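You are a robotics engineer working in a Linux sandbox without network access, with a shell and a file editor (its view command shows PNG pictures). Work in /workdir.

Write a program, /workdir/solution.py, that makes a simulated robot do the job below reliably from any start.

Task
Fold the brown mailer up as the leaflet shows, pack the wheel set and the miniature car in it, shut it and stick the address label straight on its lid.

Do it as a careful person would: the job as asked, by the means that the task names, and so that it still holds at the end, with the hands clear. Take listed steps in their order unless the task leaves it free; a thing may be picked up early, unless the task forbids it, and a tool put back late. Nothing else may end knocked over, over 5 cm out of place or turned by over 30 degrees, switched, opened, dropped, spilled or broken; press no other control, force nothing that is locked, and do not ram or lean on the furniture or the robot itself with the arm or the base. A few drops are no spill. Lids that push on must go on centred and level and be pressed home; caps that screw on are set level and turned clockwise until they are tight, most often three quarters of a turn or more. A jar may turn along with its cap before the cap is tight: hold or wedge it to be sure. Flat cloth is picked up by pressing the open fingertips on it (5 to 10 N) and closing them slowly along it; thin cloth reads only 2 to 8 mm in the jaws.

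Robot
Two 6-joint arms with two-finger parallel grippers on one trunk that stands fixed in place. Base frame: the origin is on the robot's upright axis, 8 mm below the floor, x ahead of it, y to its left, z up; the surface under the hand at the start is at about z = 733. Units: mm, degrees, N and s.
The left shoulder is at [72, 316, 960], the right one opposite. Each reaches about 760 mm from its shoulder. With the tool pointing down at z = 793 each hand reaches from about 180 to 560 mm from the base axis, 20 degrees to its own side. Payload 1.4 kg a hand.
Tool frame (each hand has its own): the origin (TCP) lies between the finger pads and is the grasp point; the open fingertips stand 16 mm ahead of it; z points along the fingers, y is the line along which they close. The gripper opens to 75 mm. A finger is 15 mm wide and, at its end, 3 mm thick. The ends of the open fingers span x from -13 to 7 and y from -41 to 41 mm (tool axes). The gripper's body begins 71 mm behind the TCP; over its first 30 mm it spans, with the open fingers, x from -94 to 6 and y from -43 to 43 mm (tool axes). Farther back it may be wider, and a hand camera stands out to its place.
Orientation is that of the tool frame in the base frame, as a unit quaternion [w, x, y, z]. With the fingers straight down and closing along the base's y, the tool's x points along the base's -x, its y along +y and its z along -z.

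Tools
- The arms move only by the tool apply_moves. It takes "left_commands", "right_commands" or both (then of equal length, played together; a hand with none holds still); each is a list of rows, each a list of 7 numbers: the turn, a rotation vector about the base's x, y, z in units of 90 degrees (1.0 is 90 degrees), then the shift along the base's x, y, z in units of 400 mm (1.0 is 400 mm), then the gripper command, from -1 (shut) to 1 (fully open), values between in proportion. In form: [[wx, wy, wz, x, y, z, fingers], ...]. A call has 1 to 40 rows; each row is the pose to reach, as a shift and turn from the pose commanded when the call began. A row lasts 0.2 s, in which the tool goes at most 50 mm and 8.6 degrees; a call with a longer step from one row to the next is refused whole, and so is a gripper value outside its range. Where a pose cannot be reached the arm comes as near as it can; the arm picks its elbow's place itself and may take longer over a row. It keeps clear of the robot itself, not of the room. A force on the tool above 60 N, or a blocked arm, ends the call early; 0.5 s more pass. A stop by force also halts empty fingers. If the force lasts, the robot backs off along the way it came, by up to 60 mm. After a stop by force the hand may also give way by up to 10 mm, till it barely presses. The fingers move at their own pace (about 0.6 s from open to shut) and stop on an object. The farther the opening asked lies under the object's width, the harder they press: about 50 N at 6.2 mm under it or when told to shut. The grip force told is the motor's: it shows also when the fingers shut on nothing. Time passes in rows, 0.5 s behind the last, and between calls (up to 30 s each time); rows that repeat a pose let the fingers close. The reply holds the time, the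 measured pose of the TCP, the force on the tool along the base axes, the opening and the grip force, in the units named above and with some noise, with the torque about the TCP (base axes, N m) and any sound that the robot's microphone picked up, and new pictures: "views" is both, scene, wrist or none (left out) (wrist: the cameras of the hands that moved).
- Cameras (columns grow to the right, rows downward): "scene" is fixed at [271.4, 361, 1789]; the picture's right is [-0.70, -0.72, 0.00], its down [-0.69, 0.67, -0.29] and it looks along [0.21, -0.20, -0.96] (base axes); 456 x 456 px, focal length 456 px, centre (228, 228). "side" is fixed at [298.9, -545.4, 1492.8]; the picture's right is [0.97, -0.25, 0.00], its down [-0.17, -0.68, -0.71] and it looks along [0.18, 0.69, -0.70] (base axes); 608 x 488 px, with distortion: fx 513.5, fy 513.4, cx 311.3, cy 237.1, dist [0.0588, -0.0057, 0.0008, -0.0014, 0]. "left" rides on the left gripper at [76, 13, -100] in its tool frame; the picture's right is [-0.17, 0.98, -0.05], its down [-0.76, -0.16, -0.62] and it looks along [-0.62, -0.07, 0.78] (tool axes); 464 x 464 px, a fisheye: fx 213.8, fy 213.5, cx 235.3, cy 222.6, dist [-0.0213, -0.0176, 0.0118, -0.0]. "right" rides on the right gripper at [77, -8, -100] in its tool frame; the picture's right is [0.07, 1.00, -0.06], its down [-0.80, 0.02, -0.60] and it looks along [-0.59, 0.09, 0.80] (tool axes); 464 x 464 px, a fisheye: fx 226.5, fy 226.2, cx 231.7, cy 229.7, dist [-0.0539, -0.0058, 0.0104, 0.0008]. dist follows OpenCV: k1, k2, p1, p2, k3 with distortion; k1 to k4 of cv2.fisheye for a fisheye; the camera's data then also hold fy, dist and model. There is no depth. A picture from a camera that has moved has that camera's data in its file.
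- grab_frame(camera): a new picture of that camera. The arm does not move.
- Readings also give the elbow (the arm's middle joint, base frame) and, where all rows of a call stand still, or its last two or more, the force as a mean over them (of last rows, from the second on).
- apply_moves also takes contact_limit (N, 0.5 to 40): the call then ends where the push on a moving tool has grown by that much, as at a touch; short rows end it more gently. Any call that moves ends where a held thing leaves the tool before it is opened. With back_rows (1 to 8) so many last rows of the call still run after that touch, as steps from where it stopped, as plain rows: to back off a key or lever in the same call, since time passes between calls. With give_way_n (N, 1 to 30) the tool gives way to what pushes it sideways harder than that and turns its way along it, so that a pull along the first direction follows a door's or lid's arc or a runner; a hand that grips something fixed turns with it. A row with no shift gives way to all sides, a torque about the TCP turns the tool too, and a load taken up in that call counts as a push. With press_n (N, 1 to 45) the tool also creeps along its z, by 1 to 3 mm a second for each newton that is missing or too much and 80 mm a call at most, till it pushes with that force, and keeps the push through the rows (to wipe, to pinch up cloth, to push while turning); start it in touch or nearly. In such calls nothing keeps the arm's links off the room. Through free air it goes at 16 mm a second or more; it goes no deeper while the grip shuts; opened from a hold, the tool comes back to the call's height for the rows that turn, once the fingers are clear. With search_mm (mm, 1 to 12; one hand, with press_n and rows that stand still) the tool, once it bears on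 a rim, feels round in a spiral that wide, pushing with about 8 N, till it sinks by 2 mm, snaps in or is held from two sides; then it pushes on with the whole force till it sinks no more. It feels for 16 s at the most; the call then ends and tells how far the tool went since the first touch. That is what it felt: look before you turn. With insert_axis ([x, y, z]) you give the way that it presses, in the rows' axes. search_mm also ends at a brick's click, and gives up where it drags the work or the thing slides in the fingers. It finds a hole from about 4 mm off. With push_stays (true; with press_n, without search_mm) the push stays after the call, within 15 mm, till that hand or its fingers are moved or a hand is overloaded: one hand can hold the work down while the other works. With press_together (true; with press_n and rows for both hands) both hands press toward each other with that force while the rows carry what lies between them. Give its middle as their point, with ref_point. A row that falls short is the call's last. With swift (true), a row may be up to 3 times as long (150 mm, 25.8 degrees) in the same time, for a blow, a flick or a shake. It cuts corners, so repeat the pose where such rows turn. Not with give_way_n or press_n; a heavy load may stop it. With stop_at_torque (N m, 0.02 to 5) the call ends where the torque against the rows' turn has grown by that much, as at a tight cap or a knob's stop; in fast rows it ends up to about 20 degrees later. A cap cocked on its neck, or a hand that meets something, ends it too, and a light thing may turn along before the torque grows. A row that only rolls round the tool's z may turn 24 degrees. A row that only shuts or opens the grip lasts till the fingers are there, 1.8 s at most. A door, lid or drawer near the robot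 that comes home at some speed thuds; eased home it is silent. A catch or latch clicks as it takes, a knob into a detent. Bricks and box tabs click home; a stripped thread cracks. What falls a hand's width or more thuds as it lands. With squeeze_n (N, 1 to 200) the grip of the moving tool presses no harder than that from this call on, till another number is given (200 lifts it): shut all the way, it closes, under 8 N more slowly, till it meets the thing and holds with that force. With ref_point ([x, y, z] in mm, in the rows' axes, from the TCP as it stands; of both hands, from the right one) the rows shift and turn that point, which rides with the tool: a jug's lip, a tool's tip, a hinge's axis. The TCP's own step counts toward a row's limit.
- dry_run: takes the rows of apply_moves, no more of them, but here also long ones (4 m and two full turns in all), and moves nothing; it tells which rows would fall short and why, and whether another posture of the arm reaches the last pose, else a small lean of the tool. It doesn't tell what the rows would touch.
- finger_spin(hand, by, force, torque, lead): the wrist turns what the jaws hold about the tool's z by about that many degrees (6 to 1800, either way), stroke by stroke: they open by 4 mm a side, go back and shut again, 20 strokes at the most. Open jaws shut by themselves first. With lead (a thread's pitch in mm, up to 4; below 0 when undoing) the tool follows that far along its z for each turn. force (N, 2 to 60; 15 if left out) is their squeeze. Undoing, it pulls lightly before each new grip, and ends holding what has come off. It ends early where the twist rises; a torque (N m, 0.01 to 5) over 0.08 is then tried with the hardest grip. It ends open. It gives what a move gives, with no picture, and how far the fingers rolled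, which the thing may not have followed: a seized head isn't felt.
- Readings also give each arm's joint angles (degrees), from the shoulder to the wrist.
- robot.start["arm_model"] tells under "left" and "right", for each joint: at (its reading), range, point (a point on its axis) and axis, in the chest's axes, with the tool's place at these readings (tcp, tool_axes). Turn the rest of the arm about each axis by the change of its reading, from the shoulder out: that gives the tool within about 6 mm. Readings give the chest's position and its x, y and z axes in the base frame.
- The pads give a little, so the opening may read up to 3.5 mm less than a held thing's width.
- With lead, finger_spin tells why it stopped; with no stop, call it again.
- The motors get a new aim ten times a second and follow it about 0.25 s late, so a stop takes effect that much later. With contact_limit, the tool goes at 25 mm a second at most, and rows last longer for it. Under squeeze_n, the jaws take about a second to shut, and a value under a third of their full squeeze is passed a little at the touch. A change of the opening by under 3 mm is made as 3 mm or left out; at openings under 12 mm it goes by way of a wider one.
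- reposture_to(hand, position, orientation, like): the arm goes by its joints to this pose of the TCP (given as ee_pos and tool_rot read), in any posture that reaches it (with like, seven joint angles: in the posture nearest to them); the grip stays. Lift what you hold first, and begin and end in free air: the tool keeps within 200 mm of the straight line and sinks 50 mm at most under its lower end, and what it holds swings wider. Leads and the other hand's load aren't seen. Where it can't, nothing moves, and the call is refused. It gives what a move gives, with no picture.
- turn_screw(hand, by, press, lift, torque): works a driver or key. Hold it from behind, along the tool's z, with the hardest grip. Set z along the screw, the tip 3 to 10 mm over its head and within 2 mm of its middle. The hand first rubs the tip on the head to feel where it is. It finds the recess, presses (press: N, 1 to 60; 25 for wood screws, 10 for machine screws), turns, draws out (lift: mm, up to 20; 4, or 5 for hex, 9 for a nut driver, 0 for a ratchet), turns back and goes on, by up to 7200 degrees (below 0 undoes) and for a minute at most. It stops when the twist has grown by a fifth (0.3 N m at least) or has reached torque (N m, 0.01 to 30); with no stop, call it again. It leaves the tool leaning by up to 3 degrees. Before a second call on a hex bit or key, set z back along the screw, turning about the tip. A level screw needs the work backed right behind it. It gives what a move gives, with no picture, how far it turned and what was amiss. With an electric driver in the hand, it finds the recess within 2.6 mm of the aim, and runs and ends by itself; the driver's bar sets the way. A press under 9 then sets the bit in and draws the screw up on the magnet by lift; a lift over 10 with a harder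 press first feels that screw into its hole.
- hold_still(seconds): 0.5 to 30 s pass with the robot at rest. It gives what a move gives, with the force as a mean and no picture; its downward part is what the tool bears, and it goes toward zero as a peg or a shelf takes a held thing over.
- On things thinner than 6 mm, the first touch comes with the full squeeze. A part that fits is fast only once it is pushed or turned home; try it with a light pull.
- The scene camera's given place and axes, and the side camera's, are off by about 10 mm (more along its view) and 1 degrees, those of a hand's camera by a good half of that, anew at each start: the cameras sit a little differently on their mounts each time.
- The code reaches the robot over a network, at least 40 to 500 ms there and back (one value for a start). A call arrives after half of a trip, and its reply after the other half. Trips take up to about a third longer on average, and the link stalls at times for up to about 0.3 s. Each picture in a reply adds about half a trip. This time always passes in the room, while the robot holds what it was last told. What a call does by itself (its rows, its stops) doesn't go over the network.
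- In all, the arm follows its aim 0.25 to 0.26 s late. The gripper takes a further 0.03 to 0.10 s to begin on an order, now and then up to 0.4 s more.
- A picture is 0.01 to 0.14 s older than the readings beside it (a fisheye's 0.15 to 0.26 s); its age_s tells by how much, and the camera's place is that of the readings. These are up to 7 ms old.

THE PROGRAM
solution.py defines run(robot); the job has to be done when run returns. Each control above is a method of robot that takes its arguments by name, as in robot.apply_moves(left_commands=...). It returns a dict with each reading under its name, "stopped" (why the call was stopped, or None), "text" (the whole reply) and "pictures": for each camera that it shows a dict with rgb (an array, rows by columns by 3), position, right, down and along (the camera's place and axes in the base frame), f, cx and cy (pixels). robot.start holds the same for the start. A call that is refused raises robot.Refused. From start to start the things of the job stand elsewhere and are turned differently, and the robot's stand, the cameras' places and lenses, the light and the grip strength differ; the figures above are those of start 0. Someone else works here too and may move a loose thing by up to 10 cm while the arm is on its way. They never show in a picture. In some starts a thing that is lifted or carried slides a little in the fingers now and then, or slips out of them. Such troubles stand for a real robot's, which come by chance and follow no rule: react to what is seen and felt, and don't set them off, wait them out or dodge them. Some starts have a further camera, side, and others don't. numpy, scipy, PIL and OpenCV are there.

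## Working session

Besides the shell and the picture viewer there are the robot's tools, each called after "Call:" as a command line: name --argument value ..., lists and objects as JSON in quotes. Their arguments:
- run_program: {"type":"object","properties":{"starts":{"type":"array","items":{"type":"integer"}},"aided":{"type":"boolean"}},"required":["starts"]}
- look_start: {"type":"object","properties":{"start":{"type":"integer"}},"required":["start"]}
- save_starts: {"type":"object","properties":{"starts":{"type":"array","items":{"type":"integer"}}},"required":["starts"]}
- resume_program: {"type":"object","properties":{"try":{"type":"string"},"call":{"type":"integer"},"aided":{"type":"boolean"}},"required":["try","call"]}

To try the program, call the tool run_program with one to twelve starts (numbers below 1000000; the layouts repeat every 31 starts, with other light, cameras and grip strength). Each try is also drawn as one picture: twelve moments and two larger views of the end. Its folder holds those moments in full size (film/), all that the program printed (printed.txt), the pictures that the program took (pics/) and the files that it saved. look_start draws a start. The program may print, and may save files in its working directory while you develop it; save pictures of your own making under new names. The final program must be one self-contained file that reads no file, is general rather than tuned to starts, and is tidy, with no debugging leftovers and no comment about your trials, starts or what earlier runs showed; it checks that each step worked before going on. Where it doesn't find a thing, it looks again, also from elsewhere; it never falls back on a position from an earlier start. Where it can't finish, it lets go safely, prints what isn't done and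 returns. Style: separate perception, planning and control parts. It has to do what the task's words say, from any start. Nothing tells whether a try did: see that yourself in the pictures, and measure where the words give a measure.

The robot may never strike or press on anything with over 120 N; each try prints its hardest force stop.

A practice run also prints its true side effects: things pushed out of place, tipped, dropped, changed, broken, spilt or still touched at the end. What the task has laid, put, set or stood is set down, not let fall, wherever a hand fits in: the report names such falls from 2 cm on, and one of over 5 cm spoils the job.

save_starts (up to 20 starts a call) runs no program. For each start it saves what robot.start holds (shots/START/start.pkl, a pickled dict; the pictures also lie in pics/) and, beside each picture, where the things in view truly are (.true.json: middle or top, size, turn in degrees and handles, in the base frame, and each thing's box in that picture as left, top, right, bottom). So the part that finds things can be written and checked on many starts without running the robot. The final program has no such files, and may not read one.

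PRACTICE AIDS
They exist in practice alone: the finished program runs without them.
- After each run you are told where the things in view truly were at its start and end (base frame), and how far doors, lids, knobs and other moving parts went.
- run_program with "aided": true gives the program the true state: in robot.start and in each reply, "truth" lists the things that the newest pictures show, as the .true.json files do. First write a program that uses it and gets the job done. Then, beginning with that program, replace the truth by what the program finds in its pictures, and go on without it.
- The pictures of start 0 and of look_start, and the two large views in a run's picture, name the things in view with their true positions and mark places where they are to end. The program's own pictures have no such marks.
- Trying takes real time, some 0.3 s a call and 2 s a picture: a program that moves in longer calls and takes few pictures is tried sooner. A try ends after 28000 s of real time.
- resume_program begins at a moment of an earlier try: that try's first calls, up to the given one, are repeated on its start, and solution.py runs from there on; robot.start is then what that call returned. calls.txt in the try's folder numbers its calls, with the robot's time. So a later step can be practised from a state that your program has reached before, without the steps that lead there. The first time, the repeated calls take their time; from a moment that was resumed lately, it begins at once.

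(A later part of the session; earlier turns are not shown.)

```bash
cd /workdir && wc -l src/*.py && cat exp/g.py && cat mk.sh o.sh
```

```text
   120 src/10_geometry.py
   136 src/20_arm.py
   103 src/30_mailer.py
    38 src/35_things.py
    90 src/40_camera.py
   140 src/42_fit.py
    52 src/44_track.py
   121 src/46_site.py
    64 src/50_paths.py
   281 src/52_folds.py
   137 src/54_goods.py
   157 src/56_stations.py
   177 src/60_control.py
   531 src/70_job.py
    37 src/base0.py
    92 src/dev.py
    33 src/kin0.py
  2309 total

LONG={'B':'back','F':'front','lid':'lid','flap':'flap'}
for _n,_s in (('left','l'),('right','r')): LONG.update({_s+'be':_n+' back ear',_s+'fe':_n+' front ear',_s+'O':_n+' outer',_s+'T':_n+' top',_s+'I':_n+' inner',_s+'W':_n+' wing'})
USE_TRUTH=True
class DevJob(Job):
    def __init__(s,robot):
        super().__init__(robot); s.ang={}; s.W=Pose(); s.tb=None; s.nfit=0; s.note()
    def note(s):
        T,a=truth_of(s.robot.moved); s.ang.update(a)
        if 'brown mailer' in T: s.tb=true_box(s.robot.moved); s.tilt=T['brown mailer'].get('tilt',0)
    def play(s,moves,frame=None):
        for m in moves:
            before=dict(s.ang); b=s.tb; super().play([m],frame); s.note(); H=s.arms[m.hand]; R=(frame or s.mailer.pose).R.T
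            ch=' '.join('%s=%.0f'%(k,v) for k,v in s.ang.items() if abs(v-before.get(k,0))>=2); e=R@(H.tip.p-H.aim.p)
            if b and (s.tb.gap(b)[0]>3 or s.tb.gap(b)[1]>2 or s.tilt>2): ch+=' moved%s t%d'%(difference(b,s.tb)[[0,1,5]].round().astype(int),s.tilt)
            t=truth_of(s.robot.moved)[0].get('address label')
            if t and s.verbose and frame and frame.p[2]>s.table_height+50: ch+=' label%s %.0f t%d'%((frame.inverse()@(s.W@t['centre'])).round().astype(int),t['yaw']+s.W.yaw-frame.yaw,t['tilt'])
            if (ch and s.verbose) or 'moved' in ch or np.abs(e).max()>10: print('   #%d %s%s e%s F%s w%.0f'%(s.robot.n,m.hand[0],m.steps[-1].pose.p.round().astype(int),e.round().astype(int),(-R@H.force).round().astype(int),H.width),ch)
    def calibrate(s,v,d):
        P=super().calibrate(v,d); s.note()
        if s.tb: s.W=s.mailer.pose@s.tb.inverse(); print('blank',s.mailer.pose.p,'%.0f'%s.mailer.pose.yaw,'off',(s.mailer.pose.p-s.tb.p),'%.1f'%s.W.yaw)
        if not s.table: s.dump('survey',P,s.mailer)
        return P
    def dump(s,name,P,*more):
        Q=[copy(p) for p in P]
        for p in Q: p.rgb=p.rgb.astype(np.uint8); p.tint=p.light=p.clear=None
        with open(name+'.pkl','wb') as f: _P(f).dump((Q,s.palettes,*more))
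    def fit(s,P,expected,ranges):
        s.note(); f=super().fit(P,expected,ranges); true=s.tb and Mailer(s.W@s.tb,{LONG[k]:v for k,v in s.ang.items() if abs(v)>=1 or LONG[k] in expected.angles})
        if true: true.pose.p[2]=s.table_height
        s.dump('fit_%03d'%s.robot.n,P,expected,ranges,true)
        if not true: print(' #%d fit %d/%d'%(s.robot.n,f.hits,f.shown),f.mailer.pose.p[:2],'%.0f'%f.mailer.pose.yaw,*['%s=%.0f'%(k,f.mailer.angles[n]) for k,n in LONG.items() if n in ranges]); return f
        d=difference(true.pose,f.mailer.pose)[[0,1,5]]; off={k:f.mailer.angles.get(n,0) for k,n in LONG.items() if n in ranges or abs(f.mailer.angles.get(n,0)-s.ang.get(k,0))>8}
        print(' #%d fit %d/%d'%(s.robot.n,f.hits,f.shown),d,*['%s=%.0f(%.0f)'%(k,v,s.ang.get(k,0)) for k,v in off.items()])
        if USE_TRUTH: f.mailer=Mailer(f.mailer.pose if np.abs(d).max()<3 or not expected.angles else true.pose,true.angles); f.good=True
        return f
    def locate_good(s,name):
        g=super().locate_good(name); t=truth_of(s.robot.moved)[0].get(name)
        print(' #%d'%s.robot.n,name[:5],g.pose.p[:2].round(),'%.0f'%g.pose.yaw,g.size[:2].round(),*(('err',(g.pose.p-s.W@t['centre'])[:2],'%.0f'%wrap(g.pose.yaw-t['yaw'],180)) if t else ()))
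        return g
    def survey(s):
        super().survey(); t=s.table; print('table',t.pose.p,'%.0f'%t.pose.yaw,t.depth,'feeder',t.feeder.pose.p[:2],'%.0f'%t.feeder.pose.yaw,'stations',*['%d,%d,%.0f:%.0f'%(*p.p[:2],p.yaw,s.loads[n].cost(p,t)) for n,p in s.stations.items()])
LAST=None
VERBOSE='shut'.split()
HOLDS=lambda: {**{k:v for k,v in globals().items() if k.startswith(('HOLD_','GRIP_')) and isinstance(v,list)},**HOLD_BY_FRONT_WALL}
@harness
def run(robot):
    name,J=restore(robot); J=J or DevJob(robot); names=[f.__name__ for f in Job.STEPS]
    if name: J.hold=HOLDS().get(J.hold_name)
    if name=='survey' or name and 'closing' not in J.stations: J.plan()
    for n in names[names.index(name)+1 if name else 0:]:
        J.verbose=n in VERBOSE; J.do(getattr(type(J),n)); J.hold_name=next((k for k,v in HOLDS().items() if v is J.hold),None); checkpoint(robot,n,J)
        if n==LAST: return
    J.come_clear()
#!/bin/bash
cd /workdir; cat src/[0-9]*.py src/dev.py "$@" > solution.py; python3 tools/lint.py
#!/bin/bash
cd /workdir; n=$(ls -d runs/* | tail -1 | cut -c1-8); for d in ${n}*; do echo "== $d"; cat $d/out.txt; done
```

```bash
cd /workdir && cat src/10_*.py src/20_*.py src/30_*.py src/35_*.py
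```

```text
import re
from contextlib import contextmanager, suppress
from copy import copy
from itertools import product

import cv2
import numpy as np
from scipy.ndimage import minimum_filter
from scipy.optimize import least_squares
from scipy.spatial import cKDTree
from scipy.spatial.transform import Rotation

# =====================================================================================================
# Geometry
# =====================================================================================================

X, Y, Z = np.eye(3)
LEFT, RIGHT = 'left', 'right'
HANDS = (LEFT, RIGHT)
SIDE = {LEFT: 1, RIGHT: -1}
OTHER = {LEFT: RIGHT, RIGHT: LEFT}


class Failure(Exception):
    """A step that could not be done."""


class Mishap(Exception):
    """A move that went wrong; the step may be tried again."""


def vec(*values):
    return np.array(values, float)


def unit(v):
    v = np.asarray(v, float)
    return v / (np.linalg.norm(v, axis=-1, keepdims=True) + 1e-12)


def cos(degrees):
    return np.cos(np.radians(degrees))


def sin(degrees):
    return np.sin(np.radians(degrees))


def bearing(v):
    return np.degrees(np.arctan2(v[1], v[0]))


def wrap(degrees, period=360.0):
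    return (degrees + period / 2) % period - period / 2


def turn(rotation_vector):
    """Rotation matrix of a rotation vector in degrees."""
    return cv2.Rodrigues(np.radians(np.asarray(rotation_vector, float)))[0]


def turn_vector(matrix):
    return np.degrees(Rotation.from_matrix(matrix).as_rotvec())


class Pose:
    """A rigid transform; `pose @ x` applies it to another pose or to points."""

    def __init__(self, p=(0, 0, 0), R=None):
        self.p = np.array(p, float)
        self.R = np.eye(3) if R is None else R

    def __matmul__(self, other):
        if isinstance(other, Pose):
            return Pose(self.R @ other.p + self.p, self.R @ other.R)
        return np.asarray(other, float) @ self.R.T + self.p

    def inverse(self):
        return Pose(-self.R.T @ self.p, self.R.T)

    def shifted(self, by):
        return Pose(self.p + by, self.R)

    def toward(self, other, share):
        return Pose(self.p + share * (other.p - self.p), turn(share * turn_vector(other.R @ self.R.T)) @ self.R)

    def gap(self, other):
        """Distance and angle to another pose."""
        return np.linalg.norm(other.p - self.p), np.linalg.norm(turn_vector(other.R @ self.R.T))

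    @property
    def yaw(self):
        return bearing(self.R[:, 0])


def level_pose(x, y, z, yaw):
    return Pose((x, y, z), turn(yaw * Z))


def level_grid(frame, half_x, half_y, step):
    """Points of a level plane round the origin of a frame, x along the rows of the array and y along its columns."""
    xs, ys = np.meshgrid(np.arange(-half_x, half_x + 1e-6, step), np.arange(-half_y, half_y + 1e-6, step), indexing='ij')
    return frame @ np.stack([xs, ys, np.zeros_like(xs)], axis=-1)


def box_distance(points, half_size):
    """How far points are from a box round the origin; below zero inside."""
    beyond = np.abs(points) - half_size
    return np.linalg.norm(np.maximum(beyond, 0), axis=-1) + np.minimum(beyond.max(axis=-1), 0)


def nudged(pose, change):
    """The pose, shifted and turned in its own axes."""
    return pose @ Pose(change[:3], turn(change[3:]))


def difference(pose, other):
    """The nudge that leads from one pose to the other."""
    change = pose.inverse() @ other
    return np.r_[change.p, np.degrees(cv2.Rodrigues(change.R)[0][:, 0])]

# =====================================================================================================
# Models: the arms
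# =====================================================================================================

SHOULDER_OFFSET, UPPER_ARM, FOREARM, FOREARM_OFFSET, WRIST = 20.0, 264.1, 245.0, 59.9, 73.8
WRIST_TO_TCP = vec(44.0, 0, 166.5)
TCP_TO_TIP = vec(0, 0, 16.0)
JOINT_RANGE = np.array([[-148, 173], [-88, 118], [2, 175], [-88, 88], [2, 178], [-118, 118]], float)
STRETCHED_ELBOW, JOINT_RESERVE = 28.0, 4.0
JOINT_STIFFNESS = np.radians([78, 75, 78, 11, 10.5, 10])
JOINT_GIVE = vec(0.07, 0.06, 0.06, 0.33, 0.33, 0.33)
JOINT_FRICTION = vec(0.12, 0.22, 0.25, 0.21, 0.2, 0.15)
BODY = ((vec(0, 0, 838), vec(152, 447, 29)), (vec(0, 0, 1006), vec(105, 270, 50)))
OPEN = 75.0
CAMERA_HULL = np.array([(92, y, z) for y in (-28, 28) for z in (-108, -150)], float)


def arm_foot(hand):
    return vec(60, 300 * SIDE[hand], 960)


def arm_chain(hand, q):
    """Pose of the TCP, and a point and the axis of each joint, at the joint angles q."""
    s = SIDE[hand]
    r1 = turn(-s * q[0] * Z)
    r2, r3, r4 = (r1 @ turn(pitch * Y) for pitch in np.cumsum(q[1:4]))
    r5 = r4 @ turn(-s * (q[4] - 90) * X)
    r6 = r5 @ turn(-s * q[5] * Z)
    points = np.cumsum([arm_foot(hand), r1[:, 0] * SHOULDER_OFFSET, r2[:, 2] * UPPER_ARM,
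                        r3 @ (-FOREARM_OFFSET, 0, FOREARM), r4[:, 2] * WRIST, np.zeros(3)], axis=0)
    axes = np.array([-s * Z, r1[:, 1], r1[:, 1], r1[:, 1], -s * r4[:, 0], -s * r5[:, 2]])
    return Pose(points[4] + r6 @ WRIST_TO_TCP, r6), points, axes


def arm_joints(hand, p, R):
    """Joint angles for a pose of the TCP, or for arrays of poses; an elbow angle under its range means too far."""
    s = SIDE[hand]
    x, y, z = np.moveaxis(p - R @ WRIST_TO_TCP - arm_foot(hand), -1, 0)
    yaw = np.arctan2(y, x)
    aside = np.cos(yaw)[..., None] * R[..., 1, :] - np.sin(yaw)[..., None] * R[..., 0, :]
    pitch = np.arctan2(np.cos(yaw) * R[..., 0, 2] + np.sin(yaw) * R[..., 1, 2], R[..., 2, 2]) % (2 * np.pi)
    out = np.hypot(x, y) - SHOULDER_OFFSET - WRIST * np.sin(pitch)
    up = z - WRIST * np.cos(pitch)
    fore = np.hypot(FOREARM, FOREARM_OFFSET)
    stretch = (out ** 2 + up ** 2 - UPPER_ARM ** 2 - fore ** 2) / (2 * UPPER_ARM * fore)
    bend = np.arccos(np.clip(stretch, -1, 1))
    shoulder = np.arctan2(out, up) - np.arctan2(fore * np.sin(bend), UPPER_ARM + fore * np.cos(bend))
    elbow = bend + np.arctan2(FOREARM_OFFSET, FOREARM) - np.maximum(stretch - 1, 0)
    return np.degrees(np.stack([-s * yaw, shoulder, elbow, pitch - shoulder - elbow,
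                                np.pi / 2 + s * np.arcsin(np.clip(aside[..., 2], -1, 1)),
                                -s * np.arctan2(aside[..., 0], aside[..., 1])], axis=-1))


def reserves(hand, p, R, offsets=0.0):
    """Degrees that are left to each joint limit at a pose of the TCP; last, the gap to the robot's body in units of 3 mm."""
    q = arm_joints(hand, p, R) - offsets
    yaw, pitch, wrist = -SIDE[hand] * q[..., 0], q[..., 1:4].sum(axis=-1), p - R @ WRIST_TO_TCP
    forearm = wrist - WRIST * np.stack([sin(pitch) * cos(yaw), sin(pitch) * sin(yaw), cos(pitch)], axis=-1)
    balls = ((forearm, 56), (wrist, 39), (p + R @ vec(-44, 0, -74), 70), (p + R @ vec(84, 0, -137), 20))
    gap = np.min([box_distance(centre - middle, half) - radius for centre, radius in balls for middle, half in BODY], axis=0)
    return np.concatenate([q - JOINT_RANGE[:, 0], JOINT_RANGE[:, 1] - q, q[..., 2:3] - STRETCHED_ELBOW, gap[..., None] / 3], axis=-1)


def gripper_hull(opening):
    """Outer points of the fingers and of the gripper's body, from the point between the fingertips, in tool axes."""
    half = opening / 2
    corners = [(7, half + 2.4, 0), (-7, half + 2.4, 0), (-26, half + 7, 20), (7, half + 13, 40), (-46, half + 13, 40),
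               (-70, half + 15, 55), (7, 32, 70), (-100, 30, 65), (7, 62, 78), (-44, 66, 75), (-95, 62, 78), (7, 62, 102),
               (-95, 62, 102), (-12, 32, 200), (-76, 32, 200)]
    return np.array([(x, side * y, -back) for x, y, back in corners for side in (-1, 1)], float)


def gravity_torques(hand, q):
    """Rough torque of the arm's own weight at each joint, N m."""
    tcp, points, axes = arm_chain(hand, q)
    centres = np.vstack([(points[1:4] + points[2:5]) / 2, points[4] + 20 * tcp.R[:, 2], points[4] + 85 * tcp.R[:, 2]])
    weights = vec(1.3, 1.0, 0.45, 0.4, 0.55) * 9.81e-3
    carried = np.arange(1, 6)[None, :] >= np.arange(6)[:, None]
    levers = ((centres[None] - points[:, None]) * (carried * weights)[..., None]).sum(axis=1)
    return levers[:, 0] * axes[:, 1] - levers[:, 1] * axes[:, 0]


def push_torques(hand, q, point, force):
    """Torque of each joint, N m, for a force on a point of the tool."""
    _, points, axes = arm_chain(hand, q)
    return np.cross(axes, point - points) @ force / 1000


class ArmErrors:
    """How an arm and its camera truly stand, against what its motors read."""

    OFFSET, SAG, PLAY, FOOT, LEAN, EYE = (slice(a, b) for a, b in ((0, 6), (6, 12), (12, 18), (18, 21), (21, 23), (23, 29)))
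    TYPICAL = np.r_[np.zeros(6), 0, 0.05, 0.05, 0.25, 0.1, 0, 0.13, 0.0, 0.0, 0.05, 0.07, 0.09,
                    np.zeros(4), -0.5, np.zeros(6)]
    SPREAD = np.r_[0.7, 0.7, 0.7, 2.5, 2.5, 2.5, 1e-3, 0.04, 0.06, 0.3, 0.4, 1e-3, np.full(6, 0.06),
                   5, 4, 3, 0.25, 0.3, 3.5, 3.5, 8, 0.35, 0.35, 0.35]

    def __init__(self, hand, values=None):
        self.hand = hand
        self.values = self.TYPICAL.copy() if values is None else values
        lean = turn(np.r_[self.values[self.LEAN], 0])
        self.foot = Pose(arm_foot(hand) - lean @ arm_foot(hand) + self.values[self.FOOT], lean)
        self.eye = Pose(self.values[self.EYE][:3], turn(self.values[self.EYE][3:]))

    def joint_errors(self, load, heading):
        return self.values[self.OFFSET] + self.values[self.SAG] * load - self.values[self.PLAY] * heading

    def true_tcp(self, q, heading, load=None):
        """True pose of the TCP at read joint angles; heading is the way each joint last moved."""
        load = gravity_torques(self.hand, q) if load is None else load
        return self.foot @ arm_chain(self.hand, q + self.joint_errors(load, heading))[0]

    def true_joints(self, tip):
        tcp = self.foot.inverse() @ tip @ Pose(-TCP_TO_TIP)
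        return arm_joints(self.hand, tcp.p, tcp.R)

    def reserves(self, tip):
        tcp = self.foot.inverse() @ tip @ Pose(-TCP_TO_TIP)
        return reserves(self.hand, tcp.p, tcp.R, self.values[self.OFFSET])

    def within_reach(self, tip):
        """The pose itself, or turned about the fingertips as little as the joints and the body ask for."""
        if self.reserves(tip).min() >= JOINT_RESERVE:
            return tip

        def misfit(lean):
            return np.r_[lean, 8 * np.minimum(self.reserves(Pose(tip.p, turn(lean) @ tip.R)) - JOINT_RESERVE, 0)]

        outward = np.cross(unit((tip.p - arm_foot(self.hand)) * (1, 1, 0)), Z)
        first = next((lean for lean in range(2, 70, 4)
                      if self.true_joints(Pose(tip.p, turn(lean * outward) @ tip.R))[2] > STRETCHED_ELBOW), 0)
        leaning = Pose(tip.p, turn(least_squares(misfit, first * outward, max_nfev=15).x) @ tip.R)
        if self.reserves(leaning)[:-1].min() < 1:
            raise Failure('the %s hand cannot reach %s' % (self.hand, tip.p.round()))
        return leaning


# =====================================================================================================
# Models: the mailer
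#
# Its frame lies on the table under the middle of its floor: u along its length, v toward the lid, w up.
# =====================================================================================================

CARD = 3.0
HALF_LENGTH, HALF_DEPTH, HEIGHT = 88.3, 53.5, 64.7
EAR_HINGE, WING_HINGE, TOP_HINGE, INNER_HINGE, INNER_EDGE = 85.0, 77.0, 151.4, 158.1, 220.0
LID_HINGE, FLAP_HINGE, FLAP_EDGE = 116.7, 220.3, 276.0
END = {LEFT: -1, RIGHT: 1}


class Panel:
    """A flat piece of the blank, hinged to its parent along a crease across `outward`, that far from the middle."""

    def __init__(self, parent, outward, crease, outline):
        self.parent, self.axis, self.pivot = parent, np.cross(outward, Z), crease * outward + CARD / 2 * Z
        corners = np.c_[np.array(outline, float), np.full(len(outline), CARD / 2)]
        if np.cross(corners, np.roll(corners, -1, axis=0))[:, 2].sum() < 0:
            corners = corners[::-1]
        self.rim, self.marks, self.tangents = trace(corners)

    def fold(self, angle):
        rotation = turn(angle * self.axis)
        return Pose(self.pivot - rotation @ self.pivot, rotation)


def trace(corners, spacing=5.0):
    """A closed outline in short pieces; and points along its longer sides, with their directions."""
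    rim, marks, tangents = [], [], []
    for start, end in zip(corners, np.roll(corners, -1, axis=0)):
        length, along = np.linalg.norm(end - start), unit(end - start)
        rim += list(np.linspace(start, end, 1 + int(length / 15), endpoint=False))
        for distance in np.linspace(3, length - 3, int(length / spacing)) if length >= 10 else ():
            marks.append(start + distance * along)
            tangents.append(along)
    return np.array(rim), np.array(marks), np.array(tangents)


def cut_panels():
    def whole(half):
        return half + [(-u, v) for u, v in half[::-1]]

    flap_corner = [(50.5 + 22 * cos(a), 254 + 22 * sin(a)) for a in range(0, 91, 18)]
    panels = {
        'floor': Panel(None, X, 0, whole([(HALF_LENGTH, -HALF_DEPTH), (HALF_LENGTH, HALF_DEPTH)])),
        'front': Panel('floor', -Y, HALF_DEPTH,
                       whole([(4, -107.5), (10, -116.6), (EAR_HINGE, -116.6), (EAR_HINGE, -HALF_DEPTH)])),
        'back': Panel('floor', Y, HALF_DEPTH, whole([(EAR_HINGE, HALF_DEPTH), (EAR_HINGE, LID_HINGE)])),
        'lid': Panel('back', Y, LID_HINGE, whole([(WING_HINGE, LID_HINGE), (WING_HINGE, FLAP_HINGE)])),
        'flap': Panel('lid', Y, FLAP_HINGE, whole([(72.5, FLAP_HINGE)] + flap_corner))}
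    ear = [(EAR_HINGE, 56.5), (135, 60), (135, 99), (110, 113), (EAR_HINGE, 114)]
    wing = [(WING_HINGE, 119.5), (90, 122), (100, 127), (110, 135), (120, 146), (131, 161), (131, 192), (WING_HINGE, 212)]
    inner = [(INNER_HINGE, 50), (INNER_EDGE, 48), (INNER_EDGE, 39), (223.5, 37), (223.5, 19), (INNER_EDGE, 17)]
    for side, end in END.items():
        for name, parent, crease, outline in (
                ('front ear', 'front', EAR_HINGE, [(u, -v) for u, v in ear]),
                ('back ear', 'back', EAR_HINGE, ear),
                ('wing', 'lid', WING_HINGE, wing),
                ('outer', 'floor', HALF_LENGTH, [(HALF_LENGTH, HALF_DEPTH), (TOP_HINGE, HALF_DEPTH)]),
                ('top', side + ' outer', TOP_HINGE, [(TOP_HINGE, 50), (INNER_HINGE, 50)]),
                ('inner', side + ' top', INNER_HINGE, inner)):
            if name in ('outer', 'top', 'inner'):
                outline = outline + [(u, -v) for u, v in outline[::-1]]
            panels[side + ' ' + name] = Panel(parent, end * X, crease, [(end * u, v) for u, v in outline])
    return panels


PANELS = cut_panels()


class Mailer:
    """Where the mailer stands and how far each panel is folded."""

    def __init__(self, pose, angles=None):
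        self.pose, self.angles = pose, dict(angles or {})

    def folded(self, angles):
        return Mailer(self.pose, {**self.angles, **angles})

    @property
    def lid_lean(self):
        """How far the lid leans forward from upright."""
        return self.angles['back'] + self.angles['lid'] - 90

    def panel_poses(self):
        poses = {None: self.pose}
        for name, panel in PANELS.items():
            angle = self.angles.get(name, 0)
            poses[name] = poses[panel.parent] @ panel.fold(angle) if angle else poses[panel.parent]
        return [(panel, poses[name]) for name, panel in PANELS.items()]

    def rims(self):
        return [pose @ panel.rim for panel, pose in self.panel_poses()]

    def edges(self):
        """Points along the panels' edges, the edges' directions, and the step from there to a face of the card."""
        parts = [(pose @ panel.marks, panel.tangents @ pose.R.T, np.tile(CARD / 2 * pose.R[:, 2], (len(panel.marks), 1)))
                 for panel, pose in self.panel_poses()]
        return [np.vstack(column) for column in zip(*parts)]


# =====================================================================================================
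# Models: the other things on the table
# =====================================================================================================

WHEEL_SET, CAR = 'wheel set', 'miniature car'
FEEDER_SIZE, LABEL_SIZE, LABEL_ON_FEEDER = vec(120, 118, 75), vec(54, 80), vec(0, -43, 75)
GOODS_HEIGHT, USUAL_TABLE_HEIGHT = 19.0, 727.0


class Block:
    """A box-shaped thing; its pose is that of the middle of its foot."""

    def __init__(self, pose, size):
        self.pose, self.size = pose, np.array(size, float)

    def distance(self, points):
        return box_distance(self.pose.inverse() @ points, self.size * (0.5, 0.5, 1))

    def footprint(self):
        return level_grid(self.pose, *self.size[:2] / 2, self.size[1] / 4).reshape(-1, 3)


class Table:
    """The free part of the table; its origin lies at the near left corner, with x toward the leaflet."""

    def __init__(self, pose, depth, feeder):
        self.pose, self.depth, self.feeder = pose, depth, feeder

    def margin(self, points):
        """How far points lie inside the near and the left edge."""
        local = self.pose.inverse() @ points
        return np.minimum(local[..., 0], -local[..., 1])

    def clearance(self, points):
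        """How far points are from the label feeder and the leaflet."""
        return np.minimum(self.feeder.distance(points), self.depth - (self.pose.inverse() @ points)[..., 0])
```

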